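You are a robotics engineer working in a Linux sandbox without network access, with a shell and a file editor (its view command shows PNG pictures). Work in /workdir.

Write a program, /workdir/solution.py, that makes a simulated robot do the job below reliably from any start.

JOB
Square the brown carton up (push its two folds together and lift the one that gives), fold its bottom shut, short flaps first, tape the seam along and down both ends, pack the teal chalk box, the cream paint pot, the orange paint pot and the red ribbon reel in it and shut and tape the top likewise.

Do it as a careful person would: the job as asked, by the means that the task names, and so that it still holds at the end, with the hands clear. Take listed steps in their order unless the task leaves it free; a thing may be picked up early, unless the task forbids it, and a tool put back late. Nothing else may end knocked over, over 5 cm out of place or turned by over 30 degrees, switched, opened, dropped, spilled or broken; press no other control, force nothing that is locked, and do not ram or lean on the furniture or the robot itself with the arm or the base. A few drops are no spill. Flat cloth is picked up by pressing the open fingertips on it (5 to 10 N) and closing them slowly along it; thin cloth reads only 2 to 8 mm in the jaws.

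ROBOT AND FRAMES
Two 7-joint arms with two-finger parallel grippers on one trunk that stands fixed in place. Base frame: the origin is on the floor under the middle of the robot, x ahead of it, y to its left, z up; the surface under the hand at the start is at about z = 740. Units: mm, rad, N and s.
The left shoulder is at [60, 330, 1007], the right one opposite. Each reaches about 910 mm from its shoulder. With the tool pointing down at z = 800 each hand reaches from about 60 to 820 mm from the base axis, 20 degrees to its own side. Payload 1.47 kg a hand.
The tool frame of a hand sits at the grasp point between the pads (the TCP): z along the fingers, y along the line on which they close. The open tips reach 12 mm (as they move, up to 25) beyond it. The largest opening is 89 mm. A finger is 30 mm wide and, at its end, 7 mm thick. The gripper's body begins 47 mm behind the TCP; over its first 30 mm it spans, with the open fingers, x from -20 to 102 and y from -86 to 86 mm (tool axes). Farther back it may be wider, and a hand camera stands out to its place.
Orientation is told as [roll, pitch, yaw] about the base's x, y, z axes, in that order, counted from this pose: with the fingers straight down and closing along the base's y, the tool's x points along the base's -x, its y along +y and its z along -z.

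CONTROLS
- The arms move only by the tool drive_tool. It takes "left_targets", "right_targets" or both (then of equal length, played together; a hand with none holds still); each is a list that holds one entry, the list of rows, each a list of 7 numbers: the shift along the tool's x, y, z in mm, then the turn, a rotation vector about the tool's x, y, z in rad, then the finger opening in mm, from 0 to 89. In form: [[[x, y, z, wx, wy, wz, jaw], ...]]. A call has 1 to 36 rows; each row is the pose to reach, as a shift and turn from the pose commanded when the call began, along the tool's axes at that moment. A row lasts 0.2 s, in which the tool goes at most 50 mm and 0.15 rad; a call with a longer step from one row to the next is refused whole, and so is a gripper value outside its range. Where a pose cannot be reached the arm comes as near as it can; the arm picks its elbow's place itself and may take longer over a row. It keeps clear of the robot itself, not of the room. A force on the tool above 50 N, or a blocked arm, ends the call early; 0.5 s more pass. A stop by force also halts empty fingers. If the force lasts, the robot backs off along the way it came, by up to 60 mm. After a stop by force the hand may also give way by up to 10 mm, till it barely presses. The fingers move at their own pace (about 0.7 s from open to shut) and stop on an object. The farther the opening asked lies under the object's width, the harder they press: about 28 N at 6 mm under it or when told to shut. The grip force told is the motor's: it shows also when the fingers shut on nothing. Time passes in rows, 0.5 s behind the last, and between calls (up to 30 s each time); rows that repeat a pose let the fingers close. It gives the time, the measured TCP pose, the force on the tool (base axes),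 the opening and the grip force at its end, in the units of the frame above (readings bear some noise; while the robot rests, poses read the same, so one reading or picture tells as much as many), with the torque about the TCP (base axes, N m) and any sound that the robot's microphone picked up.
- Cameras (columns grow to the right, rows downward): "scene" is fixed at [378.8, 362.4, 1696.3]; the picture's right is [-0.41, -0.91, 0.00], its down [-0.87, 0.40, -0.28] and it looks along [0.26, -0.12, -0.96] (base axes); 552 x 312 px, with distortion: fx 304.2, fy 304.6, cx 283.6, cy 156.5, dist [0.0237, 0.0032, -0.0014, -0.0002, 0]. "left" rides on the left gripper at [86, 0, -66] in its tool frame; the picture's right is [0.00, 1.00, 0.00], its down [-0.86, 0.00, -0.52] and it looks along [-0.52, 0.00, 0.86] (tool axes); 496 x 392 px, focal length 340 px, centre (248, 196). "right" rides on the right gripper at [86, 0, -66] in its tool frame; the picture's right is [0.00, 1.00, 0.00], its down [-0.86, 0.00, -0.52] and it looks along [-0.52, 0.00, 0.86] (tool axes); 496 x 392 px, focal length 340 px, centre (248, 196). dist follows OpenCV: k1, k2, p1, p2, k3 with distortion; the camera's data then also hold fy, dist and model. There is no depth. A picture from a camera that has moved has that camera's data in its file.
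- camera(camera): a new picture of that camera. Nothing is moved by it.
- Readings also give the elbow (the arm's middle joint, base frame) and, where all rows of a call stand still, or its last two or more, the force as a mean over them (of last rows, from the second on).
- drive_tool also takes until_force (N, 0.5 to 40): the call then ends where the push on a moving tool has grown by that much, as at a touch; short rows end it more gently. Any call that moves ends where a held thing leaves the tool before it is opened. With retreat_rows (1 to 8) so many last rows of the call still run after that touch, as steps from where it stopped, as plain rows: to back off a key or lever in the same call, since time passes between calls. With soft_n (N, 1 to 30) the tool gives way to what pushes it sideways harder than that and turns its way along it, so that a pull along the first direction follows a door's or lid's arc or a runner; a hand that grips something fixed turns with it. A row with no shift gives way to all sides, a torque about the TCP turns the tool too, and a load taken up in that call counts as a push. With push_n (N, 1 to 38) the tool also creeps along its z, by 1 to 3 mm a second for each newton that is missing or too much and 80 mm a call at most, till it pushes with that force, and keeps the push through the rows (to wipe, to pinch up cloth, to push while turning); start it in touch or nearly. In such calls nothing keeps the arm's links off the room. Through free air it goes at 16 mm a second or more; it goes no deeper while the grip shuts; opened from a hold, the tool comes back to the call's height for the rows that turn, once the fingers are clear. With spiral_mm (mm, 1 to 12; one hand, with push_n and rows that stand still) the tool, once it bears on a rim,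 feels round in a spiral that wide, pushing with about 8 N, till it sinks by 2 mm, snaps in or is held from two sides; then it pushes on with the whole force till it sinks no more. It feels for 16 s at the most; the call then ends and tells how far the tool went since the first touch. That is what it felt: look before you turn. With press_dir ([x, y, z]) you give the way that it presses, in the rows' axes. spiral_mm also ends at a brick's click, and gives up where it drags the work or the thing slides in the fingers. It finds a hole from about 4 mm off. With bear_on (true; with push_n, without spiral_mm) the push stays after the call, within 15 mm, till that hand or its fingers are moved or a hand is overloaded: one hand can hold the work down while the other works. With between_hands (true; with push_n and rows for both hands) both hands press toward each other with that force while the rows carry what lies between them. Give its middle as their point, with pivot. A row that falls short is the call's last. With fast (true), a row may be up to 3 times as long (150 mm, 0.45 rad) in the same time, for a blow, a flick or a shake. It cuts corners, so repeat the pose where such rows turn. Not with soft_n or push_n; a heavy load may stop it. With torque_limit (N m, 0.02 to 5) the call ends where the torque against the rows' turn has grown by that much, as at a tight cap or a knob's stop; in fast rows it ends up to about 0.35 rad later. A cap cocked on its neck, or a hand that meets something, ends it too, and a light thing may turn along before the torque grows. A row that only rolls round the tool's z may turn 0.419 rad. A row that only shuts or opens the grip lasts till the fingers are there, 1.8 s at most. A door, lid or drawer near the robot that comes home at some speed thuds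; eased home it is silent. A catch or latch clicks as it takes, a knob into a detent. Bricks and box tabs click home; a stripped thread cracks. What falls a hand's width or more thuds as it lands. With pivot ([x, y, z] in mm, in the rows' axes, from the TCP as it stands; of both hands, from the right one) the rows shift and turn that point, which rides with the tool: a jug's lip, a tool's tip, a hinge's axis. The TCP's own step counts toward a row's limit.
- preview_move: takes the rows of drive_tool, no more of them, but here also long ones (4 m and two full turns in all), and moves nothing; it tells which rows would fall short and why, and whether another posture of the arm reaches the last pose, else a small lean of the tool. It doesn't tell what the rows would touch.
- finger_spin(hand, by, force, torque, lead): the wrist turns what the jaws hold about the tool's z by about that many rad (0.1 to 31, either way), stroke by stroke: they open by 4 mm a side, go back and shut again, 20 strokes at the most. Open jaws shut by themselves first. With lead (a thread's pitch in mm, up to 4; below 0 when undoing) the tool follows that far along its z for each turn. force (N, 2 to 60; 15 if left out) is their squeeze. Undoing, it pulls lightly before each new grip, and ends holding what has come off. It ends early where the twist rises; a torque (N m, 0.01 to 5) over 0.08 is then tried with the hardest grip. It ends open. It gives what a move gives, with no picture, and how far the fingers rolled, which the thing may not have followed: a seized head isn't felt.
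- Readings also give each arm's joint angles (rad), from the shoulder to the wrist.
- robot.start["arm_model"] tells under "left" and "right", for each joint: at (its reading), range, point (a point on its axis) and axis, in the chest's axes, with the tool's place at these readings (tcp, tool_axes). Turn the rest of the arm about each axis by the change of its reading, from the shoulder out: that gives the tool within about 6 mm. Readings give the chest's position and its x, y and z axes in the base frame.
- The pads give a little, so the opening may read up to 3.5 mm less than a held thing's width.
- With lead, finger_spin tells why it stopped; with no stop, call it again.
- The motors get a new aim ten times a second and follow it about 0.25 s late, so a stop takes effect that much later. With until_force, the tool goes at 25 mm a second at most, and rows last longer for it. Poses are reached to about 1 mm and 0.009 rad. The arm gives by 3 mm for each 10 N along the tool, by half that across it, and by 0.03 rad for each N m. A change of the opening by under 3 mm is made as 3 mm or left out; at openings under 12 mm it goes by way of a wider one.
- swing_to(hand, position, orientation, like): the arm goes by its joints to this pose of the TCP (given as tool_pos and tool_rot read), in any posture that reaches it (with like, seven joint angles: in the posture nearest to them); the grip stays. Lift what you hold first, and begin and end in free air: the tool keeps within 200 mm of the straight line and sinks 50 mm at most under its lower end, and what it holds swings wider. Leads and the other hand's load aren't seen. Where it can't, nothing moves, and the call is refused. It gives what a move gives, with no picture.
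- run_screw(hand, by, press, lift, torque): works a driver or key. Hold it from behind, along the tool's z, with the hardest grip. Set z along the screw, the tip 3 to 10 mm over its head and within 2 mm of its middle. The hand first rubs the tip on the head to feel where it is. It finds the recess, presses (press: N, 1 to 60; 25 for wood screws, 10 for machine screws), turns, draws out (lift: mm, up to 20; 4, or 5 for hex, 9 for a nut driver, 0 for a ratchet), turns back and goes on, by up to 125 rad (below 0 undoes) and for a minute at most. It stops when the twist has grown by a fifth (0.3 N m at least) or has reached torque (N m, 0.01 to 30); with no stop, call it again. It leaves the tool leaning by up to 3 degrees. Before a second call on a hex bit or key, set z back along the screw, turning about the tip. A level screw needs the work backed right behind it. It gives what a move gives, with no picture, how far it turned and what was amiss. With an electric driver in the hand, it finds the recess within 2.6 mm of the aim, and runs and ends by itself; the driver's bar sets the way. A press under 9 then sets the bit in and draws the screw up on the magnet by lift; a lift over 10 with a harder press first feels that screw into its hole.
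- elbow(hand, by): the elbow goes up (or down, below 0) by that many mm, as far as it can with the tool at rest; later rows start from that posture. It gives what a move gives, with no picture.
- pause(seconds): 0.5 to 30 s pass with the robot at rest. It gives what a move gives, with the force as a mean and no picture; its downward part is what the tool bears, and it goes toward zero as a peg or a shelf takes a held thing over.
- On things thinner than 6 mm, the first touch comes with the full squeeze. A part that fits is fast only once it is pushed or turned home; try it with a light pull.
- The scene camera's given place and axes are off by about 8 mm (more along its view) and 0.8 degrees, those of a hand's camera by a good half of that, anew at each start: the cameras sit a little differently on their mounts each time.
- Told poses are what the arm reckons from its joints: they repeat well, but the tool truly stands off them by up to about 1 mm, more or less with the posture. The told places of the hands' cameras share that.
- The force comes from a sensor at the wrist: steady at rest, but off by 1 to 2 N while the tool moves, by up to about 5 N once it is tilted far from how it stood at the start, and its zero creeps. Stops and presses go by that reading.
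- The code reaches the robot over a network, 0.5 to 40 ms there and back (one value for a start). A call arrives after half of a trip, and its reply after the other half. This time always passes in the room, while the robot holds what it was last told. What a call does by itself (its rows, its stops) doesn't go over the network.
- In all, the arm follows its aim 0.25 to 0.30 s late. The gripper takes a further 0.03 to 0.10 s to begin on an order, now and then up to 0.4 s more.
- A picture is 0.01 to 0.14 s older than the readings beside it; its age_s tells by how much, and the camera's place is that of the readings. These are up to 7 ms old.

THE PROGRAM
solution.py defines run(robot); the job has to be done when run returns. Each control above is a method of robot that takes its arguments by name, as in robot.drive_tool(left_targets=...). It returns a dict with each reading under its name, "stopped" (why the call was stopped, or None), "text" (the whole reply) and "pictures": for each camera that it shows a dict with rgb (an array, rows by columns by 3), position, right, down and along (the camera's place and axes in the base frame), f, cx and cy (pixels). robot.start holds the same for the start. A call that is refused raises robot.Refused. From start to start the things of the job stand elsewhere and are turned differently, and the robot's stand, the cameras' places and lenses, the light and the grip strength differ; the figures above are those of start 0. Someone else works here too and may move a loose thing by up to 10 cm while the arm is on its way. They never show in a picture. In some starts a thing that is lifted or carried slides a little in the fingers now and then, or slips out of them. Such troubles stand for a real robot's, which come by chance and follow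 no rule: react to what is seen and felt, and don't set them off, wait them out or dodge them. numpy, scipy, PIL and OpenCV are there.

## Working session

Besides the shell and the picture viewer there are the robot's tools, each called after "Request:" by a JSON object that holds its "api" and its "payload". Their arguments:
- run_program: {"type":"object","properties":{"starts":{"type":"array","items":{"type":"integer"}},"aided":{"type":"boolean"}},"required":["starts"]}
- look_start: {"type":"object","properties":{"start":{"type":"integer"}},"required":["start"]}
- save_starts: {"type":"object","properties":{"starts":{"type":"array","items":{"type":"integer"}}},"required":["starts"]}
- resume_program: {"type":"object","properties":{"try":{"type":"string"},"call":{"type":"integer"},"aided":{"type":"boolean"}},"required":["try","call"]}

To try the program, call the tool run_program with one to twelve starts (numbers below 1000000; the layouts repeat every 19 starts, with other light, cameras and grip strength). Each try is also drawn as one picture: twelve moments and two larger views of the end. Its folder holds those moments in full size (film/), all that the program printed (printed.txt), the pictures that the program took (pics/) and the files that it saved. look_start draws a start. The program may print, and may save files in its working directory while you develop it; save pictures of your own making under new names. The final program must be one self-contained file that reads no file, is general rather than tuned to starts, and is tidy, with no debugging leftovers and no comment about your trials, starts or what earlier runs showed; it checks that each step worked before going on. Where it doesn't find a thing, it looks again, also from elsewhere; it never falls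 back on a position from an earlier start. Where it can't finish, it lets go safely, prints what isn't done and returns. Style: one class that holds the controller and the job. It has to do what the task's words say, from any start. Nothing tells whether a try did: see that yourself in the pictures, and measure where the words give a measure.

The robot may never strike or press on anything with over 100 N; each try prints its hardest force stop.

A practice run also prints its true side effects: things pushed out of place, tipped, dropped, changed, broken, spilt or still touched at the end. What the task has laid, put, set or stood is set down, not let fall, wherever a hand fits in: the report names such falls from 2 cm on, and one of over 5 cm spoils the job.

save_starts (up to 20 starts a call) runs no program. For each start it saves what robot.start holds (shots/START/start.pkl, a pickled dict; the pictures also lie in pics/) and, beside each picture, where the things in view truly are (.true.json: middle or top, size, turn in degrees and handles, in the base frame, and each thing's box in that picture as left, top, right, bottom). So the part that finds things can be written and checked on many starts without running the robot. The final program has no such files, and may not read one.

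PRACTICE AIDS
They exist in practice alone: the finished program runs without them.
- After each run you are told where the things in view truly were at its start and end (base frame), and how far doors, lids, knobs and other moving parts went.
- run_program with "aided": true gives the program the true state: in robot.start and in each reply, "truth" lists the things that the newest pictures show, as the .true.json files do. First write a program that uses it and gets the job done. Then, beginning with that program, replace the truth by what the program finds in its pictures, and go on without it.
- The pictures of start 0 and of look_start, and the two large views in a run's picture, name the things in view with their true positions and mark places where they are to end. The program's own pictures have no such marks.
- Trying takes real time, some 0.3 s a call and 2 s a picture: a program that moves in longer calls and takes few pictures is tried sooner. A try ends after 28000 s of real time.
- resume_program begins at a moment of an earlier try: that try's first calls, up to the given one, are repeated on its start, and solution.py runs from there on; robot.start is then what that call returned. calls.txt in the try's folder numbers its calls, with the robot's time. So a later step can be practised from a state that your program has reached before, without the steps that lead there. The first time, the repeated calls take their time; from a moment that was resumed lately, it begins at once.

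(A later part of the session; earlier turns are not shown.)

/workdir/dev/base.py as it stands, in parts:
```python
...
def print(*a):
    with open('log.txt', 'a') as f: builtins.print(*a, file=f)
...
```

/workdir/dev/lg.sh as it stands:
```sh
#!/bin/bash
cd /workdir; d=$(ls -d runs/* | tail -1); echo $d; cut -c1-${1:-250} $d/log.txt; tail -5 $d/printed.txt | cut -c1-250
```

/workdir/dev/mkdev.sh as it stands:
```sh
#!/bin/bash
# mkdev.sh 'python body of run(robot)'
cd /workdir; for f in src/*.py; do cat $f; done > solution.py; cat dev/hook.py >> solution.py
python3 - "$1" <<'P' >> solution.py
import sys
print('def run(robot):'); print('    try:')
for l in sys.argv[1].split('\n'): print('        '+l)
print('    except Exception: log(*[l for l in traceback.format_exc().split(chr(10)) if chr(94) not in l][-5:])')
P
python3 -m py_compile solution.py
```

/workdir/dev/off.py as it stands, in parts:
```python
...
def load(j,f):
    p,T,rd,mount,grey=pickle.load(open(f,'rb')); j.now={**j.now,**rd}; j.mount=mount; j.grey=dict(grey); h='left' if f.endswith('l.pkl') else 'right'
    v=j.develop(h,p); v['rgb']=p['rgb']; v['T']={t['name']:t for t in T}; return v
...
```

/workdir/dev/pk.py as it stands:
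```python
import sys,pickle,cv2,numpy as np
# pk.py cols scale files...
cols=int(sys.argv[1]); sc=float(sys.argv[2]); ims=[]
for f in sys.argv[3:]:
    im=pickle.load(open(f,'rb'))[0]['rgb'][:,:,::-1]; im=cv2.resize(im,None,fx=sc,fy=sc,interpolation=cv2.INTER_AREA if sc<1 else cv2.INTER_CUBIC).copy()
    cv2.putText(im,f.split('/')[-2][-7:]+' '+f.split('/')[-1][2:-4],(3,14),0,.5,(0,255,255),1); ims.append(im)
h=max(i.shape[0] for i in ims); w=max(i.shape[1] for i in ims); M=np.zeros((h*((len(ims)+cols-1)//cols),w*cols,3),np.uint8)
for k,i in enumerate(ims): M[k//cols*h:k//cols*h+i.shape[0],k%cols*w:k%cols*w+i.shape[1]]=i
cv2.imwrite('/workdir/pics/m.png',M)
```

View /workdir/runs/064_start15/film.png

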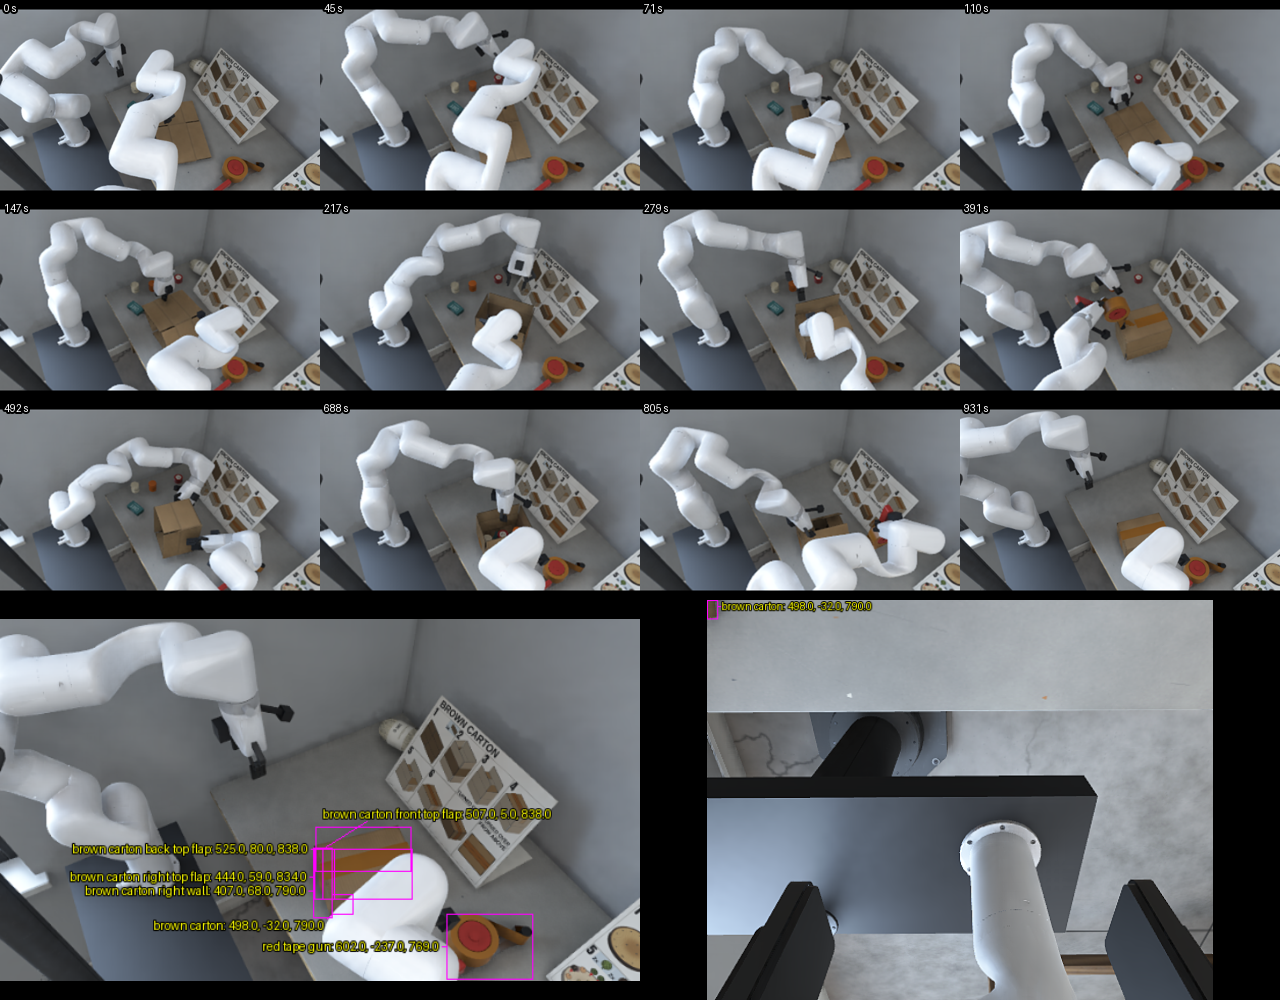

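```bash
cd /workdir; mkdir -p keep; cat src/*.py > keep/v064.py; sed -n '7,30p' runs/064_start16/log.txt | cut -c1-220; sed -n 76,100p runs/064_start16/calls.txt | tr '\n' ';'; python3 - <<'E'
import pickle,glob,numpy as np
for f in sorted(glob.glob('runs/064_start16/v_0[6-9]*l.pkl')):
    rd=pickle.load(open(f,'rb'))[2]; print(f[-10:],np.round(rd['left_joint angles'],1),np.round(rd['right_joint angles'],1),rd['right_elbow'])
print(pickle.load(open('sv/16/start.pkl','rb'))['arm_model']['right']['range'])
E
```

```text
#65 find_carton standing_tube [486.2  59.2 -90.   89.    0.4   0.9] [0.79, 0.79] C[409  60 864] y-90 t90 lW=90
#73 carry True [ 0 -7  2 26  5 10 22] [ 4  5 -2 12  5 16 11] swings 5
#76 find_carton standing_tube [485.2  59.  -52.1  91.1   0.8   1.2] [0.79, 0.79] C[424  13 864] y-52 t90 bT=1 lW=89
  #83 SHORT carry<bring_to_station right row 14 (row 14: joint 2, 7 at its end (1 is at the shoulder); short by 8.0 mm and 0.017 rad)
  #85 SHORT carry<bring_to_station right row 2 (row 2: joint 2, 7 at its end (1 is at the shoulder); short by 10.0 mm and 0.017 rad)
#85 carry True [-1  2  2 21  5 10 12] [ 24 -20 -11  21 -15  18 -31] swings 5
#89 find_carton standing_tube [482.4  59.5 -14.8  87.4   0.5   1.8] [0.83, 0.84] C[461 -13 864] y-14 t90 bB=1 lW=88
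  #96 STOP fold_flaps<shut stopped in row 3 (left hand): the force on the tool passed its limit at 64 N (the readings
  #98 STOP fold_flaps<shut stopped in row 5 (left hand): the force on the tool passed its limit at 57 N (the readings
#107 fold_flaps RAISED Unfinished("the long flap isn't where it should be") C[ 477 -108  871] y-40 t89 bB=-7 bT=-12 fT=1 lB=-7 lT=-1 lW=106
76 168.5 s camera;77 179.2 s drive_tool;78 181.7 s drive_tool;79 184.8 s drive_tool;80 186.2 s drive_tool;81 187.7 s drive_tool;82 189.1 s drive_tool;83 192.4 s drive_tool;84 195.1 s drive_tool;85 196.9 s drive_tool;86 204.7 s drive_tool;87 209.0 s drive_tool;88 209.0 s camera;89 209.1 s camera;90 217.4 s drive_tool;91 218.8 s drive_tool;92 219.9 s swing_to;93 220.9 s swing_to;94 222.0 s swing_to;95 223.1 s swing_to;96 224.2 s drive_tool;97 231.9 s drive_tool;98 233.4 s drive_tool;99 239.0 s drive_tool;100 239.9 s drive_tool;v_064l.pkl [ 0.  -0.2  0.2  1.7  0.1  1.6  2. ] [ 0.6  0.2 -0.2  1.3  0.1  1.7  1.9] [150.1, -279.0, 1286.0]
v_075l.pkl [-0.  -0.2  0.2  1.7  0.1  1.6  2. ] [ 0.7  0.2 -0.2  1.3  0.1  1.7  1.8] [148.1, -277.0, 1285.9]
v_088l.pkl [-0.1 -0.2  0.3  2.1  0.2  1.2  1.9] [ 2.7 -0.4 -1.9  1.3 -0.3  1.7  2.1] [189.0, -339.1, 1274.9]
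[[-3.05433, 3.05433], [-2.02458, 2.05949], [-3.05433, 3.05433], [-0.05236, 3.15905], [-3.05433, 3.05433], [-1.65806, 3.10669], [-3.05433, 3.05433]]
```

```bash
cd /workdir; ls runs/064_start16/film; python3 - <<'E'
import cv2,glob,numpy as np
fs=sorted(glob.glob('runs/064_start16/film/*'))
fs=[f for f in fs if 'png' in f][-6:]; print(fs)
ims=[cv2.resize(cv2.imread(f),(552,312)) for f in fs]
cv2.imwrite('pics/m.png',np.vstack([np.hstack(ims[:3]),np.hstack(ims[3:])]))
E
```

```text
00_0s.png
01_21s.png
02_35s.png
03_59s.png
04_82s.png
05_96s.png
06_118s.png
07_132s.png
08_156s.png
09_189s.png
10_217s.png
11_251s.png
['runs/064_start16/film/06_118s.png', 'runs/064_start16/film/07_132s.png', 'runs/064_start16/film/08_156s.png', 'runs/064_start16/film/09_189s.png', 'runs/064_start16/film/10_217s.png', 'runs/064_start16/film/11_251s.png']
```

View /workdir/pics/m.png

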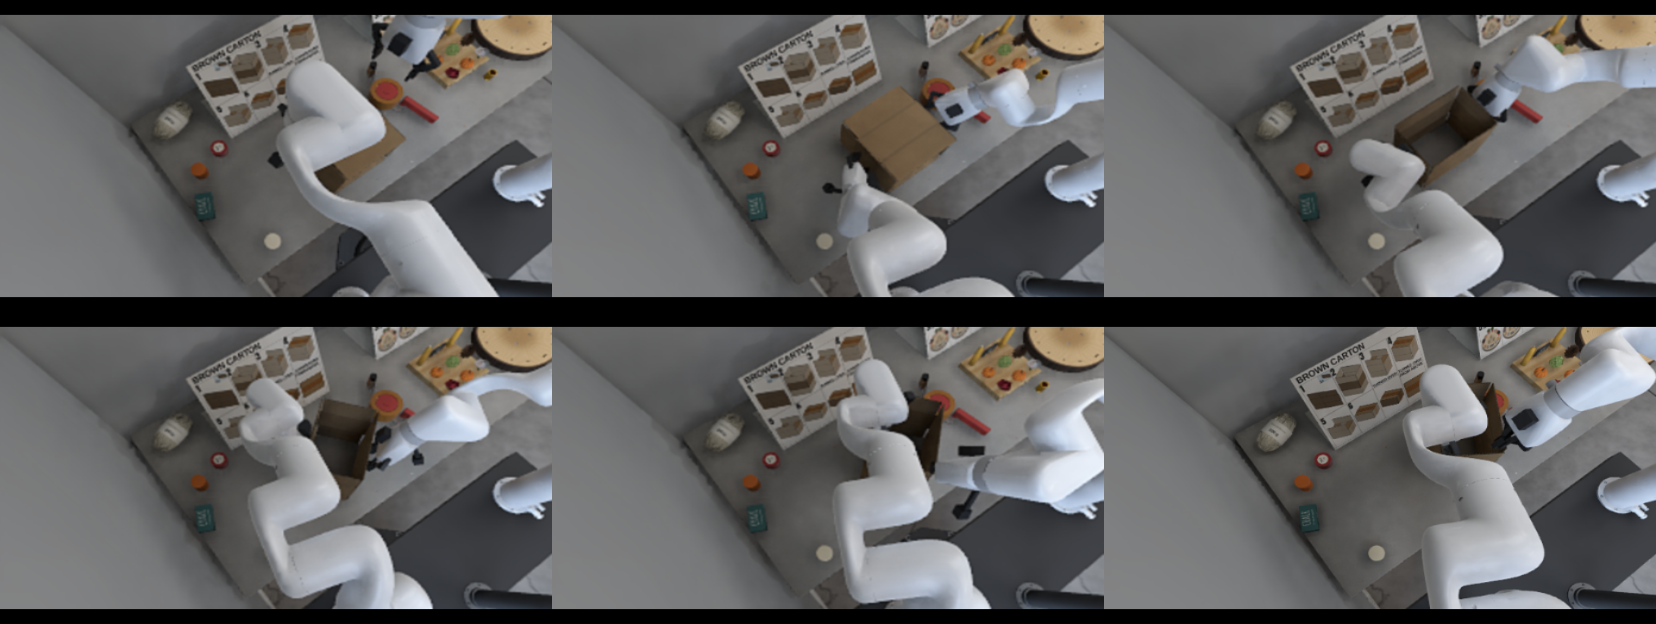

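```bash
cd /workdir; ls runs/064_start15/v_2[0-3]* runs/064_start15/v_37*; python3 dev/pk.py 2 1.3 runs/064_start15/v_205l.pkl runs/064_start15/v_206r.pkl runs/064_start15/v_218l.pkl runs/064_start15/v_219r.pkl; grep -E "snap|STOP|hardest" runs/064_start15/log.txt | cut -c1-200
```

```text
runs/064_start15/v_205l.pkl
runs/064_start15/v_206r.pkl
runs/064_start15/v_218l.pkl
runs/064_start15/v_219r.pkl
runs/064_start15/v_231l.pkl
runs/064_start15/v_232r.pkl
runs/064_start15/v_237l.pkl
runs/064_start15/v_370r.pkl
runs/064_start15/v_378l.pkl
runs/064_start15/v_379r.pkl
  #180 lay_tape<tap  l[553  81 936] F[ 0.2 -0.2 11.9] w0 r[ 249  109 1024] F[-4.1  1.3 -2.9] w22 snap C[499 -33 864] y-10 t90 bB=90 fB=90 lB=90 lW=90 rB=90
  #365 lay_tape<tap  l[556  80 862] F[-1.1  0.8 12.4] w0 r[289  98 952] F[-4.1  0.6 -5.1] w22 snap C[498 -32 790] y167 t90 bB=90 bT=90 fB=90 fT=90 lB=90 lT=90 lW=90 rT=90
```

View /workdir/pics/m.png

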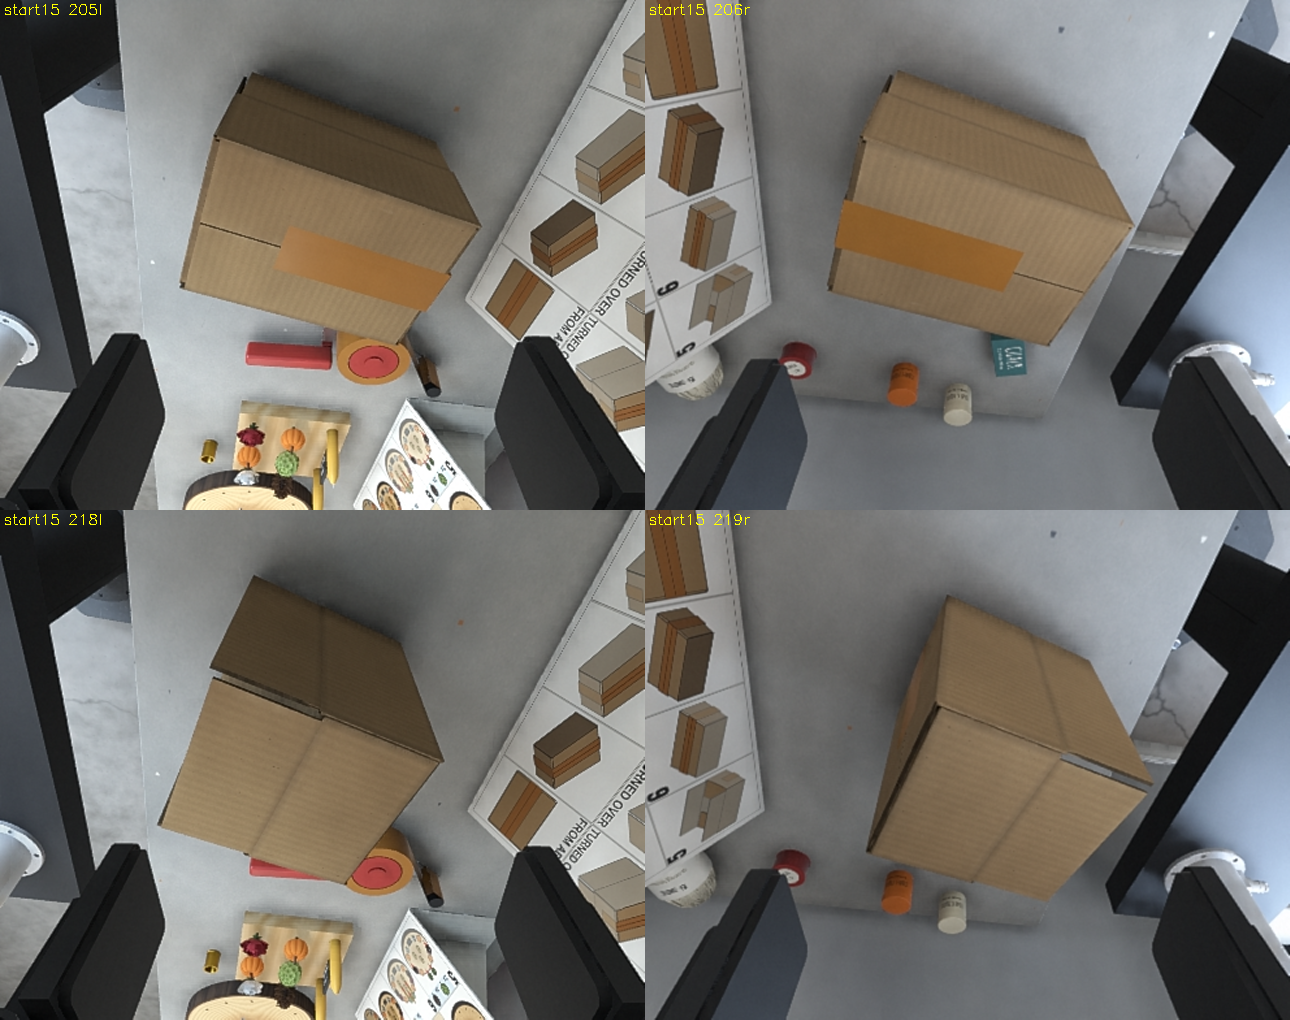

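```bash
cd /workdir
dev/mkdev.sh "j=resumed(robot,'064_start15',133); j.verbose=('lay_tape','hold_flaps','wall_press'); j.tape()"
```

```text
(no output)
```

Request:
{"api": "resume_program", "payload": {"try": "064_start15", "call": 133, "aided": true}}

```text
start 15: the program ran to its end; ended at 471 s after 76 calls; force stops 0; side effects: none; picture: runs/065_start15/film.png
truly, at the start (base frame, mm): brown carton middle [557.0, 173.0, 742.0], turned -110.0 degrees; teal chalk box middle [396.0, 341.0, 752.0], turned 107.0 degrees; brown carton inside top [517.0, 187.0, 818.0], turned -110.0 degrees; cream paint pot middle [457.0, 469.0, 767.0], turned 103.0 degrees; orange paint pot middle [552.0, 428.0, 767.0], turned 108.0 degrees; red ribbon reel middle [724.0, 413.0, 755.0], turned -141.0 degrees; brown carton back bottom flap middle [425.0, 61.0, 751.0], turned to 0.0 degrees (shut 90.0, open 0.0); brown carton back wall middle [506.0, 32.0, 751.0], turned to 178.0 degrees (shut 90.0, open 0.0); brown carton left bottom flap middle [491.0, 234.0, 748.0], turned to 0.0 degrees (shut 90.0, open 0.0); brown carton front bottom flap middle [476.0, 202.0, 742.0], turned to 0.0 degrees (shut 90.0, open 0.0); brown carton back top flap middle [587.0, 3.0, 751.0], turned to 0.0 degrees (shut 90.0, open 0.0); brown carton left wall middle [569.0, 206.0, 748.0], turned to 2.0 degrees (shut 90.0, open 0.0); brown carton front top flap middle [638.0, 144.0, 742.0], turned to 0.0 degrees (shut 90.0, open 0.0); brown carton left top flap middle [646.0, 178.0, 748.0], turned to 0.0 degrees (shut 90.0, open 0.0)
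truly, at the end (base frame, mm): brown carton middle [498.0, -32.0, 864.0], turned -10.0 degrees; teal chalk box middle [396.0, 341.0, 752.0], turned 107.0 degrees; brown carton inside top [511.0, 44.0, 906.0], turned -10.0 degrees; cream paint pot middle [457.0, 469.0, 767.0], turned 103.0 degrees; orange paint pot middle [552.0, 428.0, 767.0], turned 108.0 degrees; red ribbon reel middle [724.0, 413.0, 755.0], turned -141.0 degrees; brown carton front bottom flap middle [505.0, 6.0, 912.0], turned to 90.2 degrees (shut 90.0, open 0.0); brown carton back bottom flap middle [518.0, 82.0, 912.0], turned to 90.3 degrees (shut 90.0, open 0.0); brown carton right bottom flap middle [584.0, 31.0, 908.0], turned to 90.0 degrees (shut 90.0, open 0.0); brown carton left bottom flap middle [439.0, 57.0, 908.0], turned to 90.0 degrees (shut 90.0, open 0.0); brown carton back wall middle [524.0, 120.0, 864.0], turned to 89.9 degrees (shut 90.0, open 0.0); brown carton right wall middle [621.0, 24.0, 864.0], turned to 90.1 degrees (shut 90.0, open 0.0); brown carton left wall middle [401.0, 63.0, 864.0], turned to 90.1 degrees (shut 90.0, open 0.0); brown carton front top flap middle [498.0, -32.0, 778.0], turned to 0.4 degrees (shut 90.0, open 0.0); brown carton back top flap middle [524.0, 119.0, 778.0], turned to 0.4 degrees (shut 90.0, open 0.0); brown carton right top flap middle [621.0, 24.0, 782.0], turned to -0.0 degrees (shut 90.0, open 0.0)
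truly, parts that move: brown carton back bottom flap turns from 90 (shut) to 0 (open) degrees: 0 at the start, -0.5 to 90.3 on the way, 90.3 at the end; brown carton back wall turns from 90 (shut) to 0 (open) degrees: 178 at the start, 45 to 178 on the way, 89.9 at the end; brown carton left bottom flap turns from 90 (shut) to 0 (open) degrees: 0 at the start, 0 to 90 on the way, 90 at the end; brown carton front bottom flap turns from 90 (shut) to 0 (open) degrees: 0 at the start, -1.1 to 90.3 on the way, 90.2 at the end; brown carton back top flap turns from 90 (shut) to 0 (open) degrees: 0 at the start, -0.2 to 2.4 on the way, 0.4 at the end; brown carton left wall turns from 90 (shut) to 0 (open) degrees: 2 at the start, 2 to 135 on the way, 90.1 at the end; brown carton front top flap turns from 90 (shut) to 0 (open) degrees: 0 at the start, -1.7 to 1 on the way, 0.4 at the end; brown carton left top flap turns from 90 (shut) to 0 (open) degrees: 0 at the start, 0 to 0 on the way, 0 at the end
```

```bash
cd /workdir; dev/lg.sh 250 | sed -E 's/ l\[[^]]*\] F/ L/; s/ +/ /g; s/ t90.*//; s/<tap//; s/ w0//' | cut -c1-130
```

```text
runs/065_start15
#145 seat_seen [-55.3 -13.8 49.8] 0.84 true 46.6 [-55.7 -17.4 1.7]
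#147 take_gun [ 598.3 -234.5 5.4] 45.1 [-55.3 -17.5 1.8]
 #148 lay_tape L[-0.5 0. -0.2] w89 r[ 633 -157 1142] F[ 1. -0.1 -3.5] w22 C[498 -30 864] y-12
#149 seat_seen [-56.3 -15.2 47.6] 0.99 true 45.4 [-56.1 -17.4 2. ]
 #150 hold_flaps<l L[-0.1 -0.8 -0.4] w89 r[ 633 -156 1143] F[ 0.7 -0.1 -3.8] w22 C[498 -30 864] y-12
 #151 hold_flaps<l L[-0.5 -0.3 -0.6] w89 r[ 633 -156 1143] F[ 0.8 0.1 -3.6] w22 C[498 -30 864] y-12
 #152 hold_flaps<l L[-0.9 0.3 7.7] w32 r[ 633 -156 1143] F[ 0.5 0. -3.5] w22 C[496 -31 864] y-11
 #153 hold_flaps<l L[-1.2 0. 7.9] w32 r[ 633 -156 1143] F[ 0.8 0.1 -3.8] w22 C[496 -32 864] y-11
 #154 hold_flaps<l L[-1.9 0.1 7.9] w32 r[ 633 -156 1143] F[ 0.7 0.2 -3.7] w22 C[496 -31 864] y-11
 #155 hold_flaps<l L[-1.5 0.4 12. ] w32 r[ 633 -156 1143] F[ 0.7 0. -3.5] w22 C[496 -32 864] y-11
 #156 hold_flaps<l L[-2.1 0.8 14.9] w32 r[ 633 -156 1143] F[ 0.8 0. -3.6] w22 C[496 -32 864] y-11
#156 hold_flaps C[496 -32 864] y-11
 #157 lay_tape L[-2. 0.7 14.8] w32 r[ 671 10 1052] F[ 0.7 0.1 -3.3] w22 C[496 -32 864] y-11
 #158 wall_press<l L[-2.3 0.8 14.9] w32 r[ 654 12 1053] F[ 4.2 -0.7 -3.4] w22 C[496 -32 864] y-11
 #159 wall_press<l L[-2.5 0.8 15. ] w32 r[ 652 12 1053] F[ 5.5 -0.5 -3.8] w22 C[496 -32 864] y-11
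 #160 wall_press<l L[-2.6 0.8 15. ] w32 r[ 651 12 1054] F[ 5.9 -0.5 -4.1] w22 C[496 -32 864] y-11
 #161 lay_tape L[-2.6 0.8 15. ] w32 r[ 650 13 1107] F[ 5.7 -1. -4.1] w22 rip C[496 -32 864] y-11
 #162 lay_tape L[-2.1 0.7 14.7] w32 r[ 643 16 1125] F[ 0.7 0.1 -3.9] w22 rip C[496 -32 864] y-11
 #163 lay_tape L[-2.2 0.6 14.9] w32 r[ 638 17 1125] F[ 0.7 -0.1 -3.6] w22 C[496 -32 864] y-11
 #164 lay_tape L[-2. 0.6 14.5] w32 r[ 638 17 1125] F[1.2 0. 3.1] w22 C[496 -32 864] y-11
 #165 lay_tape L[-1.7 0.4 14.5] w32 r[ 608 23 1125] F[ 1.7 -0.1 5.4] w22 rip C[496 -32 864] y-11
 #166 lay_tape L[-1.9 0.6 14.6] w32 r[ 577 31 1126] F[1.8 0.3 3.9] w22 rip C[496 -32 864] y-11
 #167 lay_tape L[-0.4 -0.6 -0.5] w34 r[ 577 31 1126] F[1.5 0.1 4.6] w22 C[496 -32 864] y-11
 #168 lay_tape L[-0.3 -0.4 -0.4] w34 r[ 496 50 1122] F[1. 0. 4.3] w22 rip, rip C[496 -32 864] y-11
 #169 lay_tape L[-0.4 -0.3 -0.7] w34 r[ 415 69 1112] F[ 1.4 -0.2 4.2] w22 rip, rip C[496 -32 864] y-11
 #170 lay_tape L[-0.2 -0.4 -0.5] w34 r[ 360 81 1104] F[1. 0.1 4. ] w22 C[496 -32 864] y-11
 #171 lay_tape L[-0.2 -0.2 -0.5] w34 r[ 307 93 1094] F[1.2 0.4 4.3] w22 C[496 -32 864] y-11
 #172 lay_tape L[-0.2 0.3 -0.6] r[ 307 93 1094] F[0.8 0.5 4.4] w22 C[496 -32 864] y-11
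 #173 lay_tape L[-0.2 0.1 -0.2] r[ 307 93 1094] F[0.9 0.3 4.5] w22 C[496 -32 864] y-11
 #174 lay_tape L[-0.2 0.6 2.5] r[ 307 93 1094] F[1. 0.3 4.4] w22 C[496 -32 864] y-11
 #175 lay_tape L[-3.3 1.9 8.1] r[ 307 93 1094] F[1. 0.5 4.3] w22 C[496 -32 864] y-11
 #176 lay_tape L[-5.4 2.5 12.7] r[ 307 93 1094] F[1.3 0.5 4.4] w22 C[496 -32 864] y-11
 #177 lay_tape L[-5.3 2.5 12.6] r[ 307 93 1094] F[1.2 0.5 4.4] w22 C[496 -32 864] y-11
 #178 lay_tape L[-6.2 2.8 14.3] r[ 307 93 1094] F[1.2 0.2 4.4] w22 C[496 -32 864] y-11
 #179 lay_tape L[-3.8 1.7 13.9] r[ 239 109 1042] F[ 0.6 0.5 -3.4] w22 snap C[497 -32 864] y-11
 #180 wall_press<l L[-0.2 0.1 12.5] r[ 249 108 1042] F[-4.9 1.4 -3.3] w22 C[498 -32 864] y-11
 #181 wall_press<l L[-0.3 -0.1 12.4] r[ 249 108 1042] F[-4.6 1.3 -3.5] w22 C[498 -32 864] y-11
 #182 lay_tape L[-0.3 0. 12.5] r[ 249 109 1024] F[-3.8 1.5 -3.2] w22 C[498 -32 864] y-11
 #183 lay_tape L[ 0. -0.1 12.2] r[249 108 999] F[-4.5 1.1 -3.1] w22 C[499 -32 864] y-10
 #184 lay_tape L[ 0. 0. 12.4] r[ 259 105 1008] F[-4. 1. -3.3] w22 C[499 -32 864] y-10
 #185 lay_tape L[-0.1 0.1 12.5] r[ 270 103 1017] F[-3.8 1.1 -3.7] w22 C[499 -32 864] y-10
 #186 lay_tape L[ 0. 0.1 12.4] r[ 282 100 1024] F[-3.2 1.1 -3.9] w22 C[499 -32 864] y-10
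 #187 lay_tape L[ 0.4 0.1 12.3] r[ 292 98 1032] F[-6.6 1.3 -2. ] w22 C[499 -32 864] y-10
 #188 lay_tape L[ 2.5 -0.6 11.7] r[ 303 96 1042] F[-7.9 2. -0.3] w22 C[500 -32 864] y-10
 #189 lay_tape L[ 4. -0.8 11.1] r[ 314 94 1049] F[-10.3 1.5 3.3] w22 C[501 -32 864] y-10
 #190 lay_tape L[ 4.2 -0.7 10.9] r[ 325 91 1056] F[-11.7 1.6 5.2] w23 C[501 -32 864] y-10
 #191 lay_tape L[ 4.3 -0.9 11. ] r[ 338 88 1062] F[-11.9 2.6 7.4] w23 C[501 -32 864] y-10
 #192 lay_tape L[ 4.4 -0.9 10.8] r[ 351 85 1067] F[-12.3 2.9 10.1] w24 C[501 -32 864] y-10
 #193 lay_tape L[ 3.4 -0.6 11.5] r[ 325 89 1152] F[ 0.4 0.1 -3.6] w22 C[501 -32 864] y-10
 #194 lay_tape L[-0.3 0.1 -0.7] r[ 325 89 1152] F[ 0.1 0. -3.7] w22 C[498 -32 864] y-10
 #195 park<lay_tap L[-0.1 -0.2 -0.2] w89 r[ 325 90 1152] F[ 0.6 0.4 -3.8] w22 C[498 -32 864] y-10
 #196 lay_tape L[-0.2 -0.2 0.1] w89 r[ 511 -128 1166] F[ 0.1 0.9 -3.8] w22 C[498 -32 864] y-10
#197 seat_seen [-62.3 -14.7 46.9] 0.99 true 44.7 [-61. -17.3 1.2]
#197 lay_tape C[498 -32 864] y-10
#203 put_gun_back (array([ 599, -234, 769]), 5.0, 0)
#209 find_carton standing_tube [512.4 41.7 -10.4 90.8 90. 91.9] [0.71, 0.71] C[498 -32 864] y-10
#209 tape_shows [0.67, 0.0, 1.0]
```

```bash
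cd /workdir; ls runs/065_start15/v_*; python3 - <<'E'
import pickle,glob,cv2,numpy as np
fs=sorted(glob.glob('runs/065_start15/v_*r.pkl'))[:4]; ims=[]
for f in fs:
    p=pickle.load(open(f,'rb'))[0]; im=p['rgb'][:,:,::-1]; im=np.clip((im/255.)**0.6*255,0,255).astype(np.uint8)
    ims.append(cv2.resize(im[:300,100:400],None,fx=1.5,fy=1.5,interpolation=cv2.INTER_CUBIC))
cv2.imwrite('pics/m.png',np.hstack(ims[:3]))
E
```

```text
runs/065_start15/v_139r.pkl
runs/065_start15/v_145r.pkl
runs/065_start15/v_149r.pkl
runs/065_start15/v_197r.pkl
runs/065_start15/v_208l.pkl
runs/065_start15/v_209r.pkl
```

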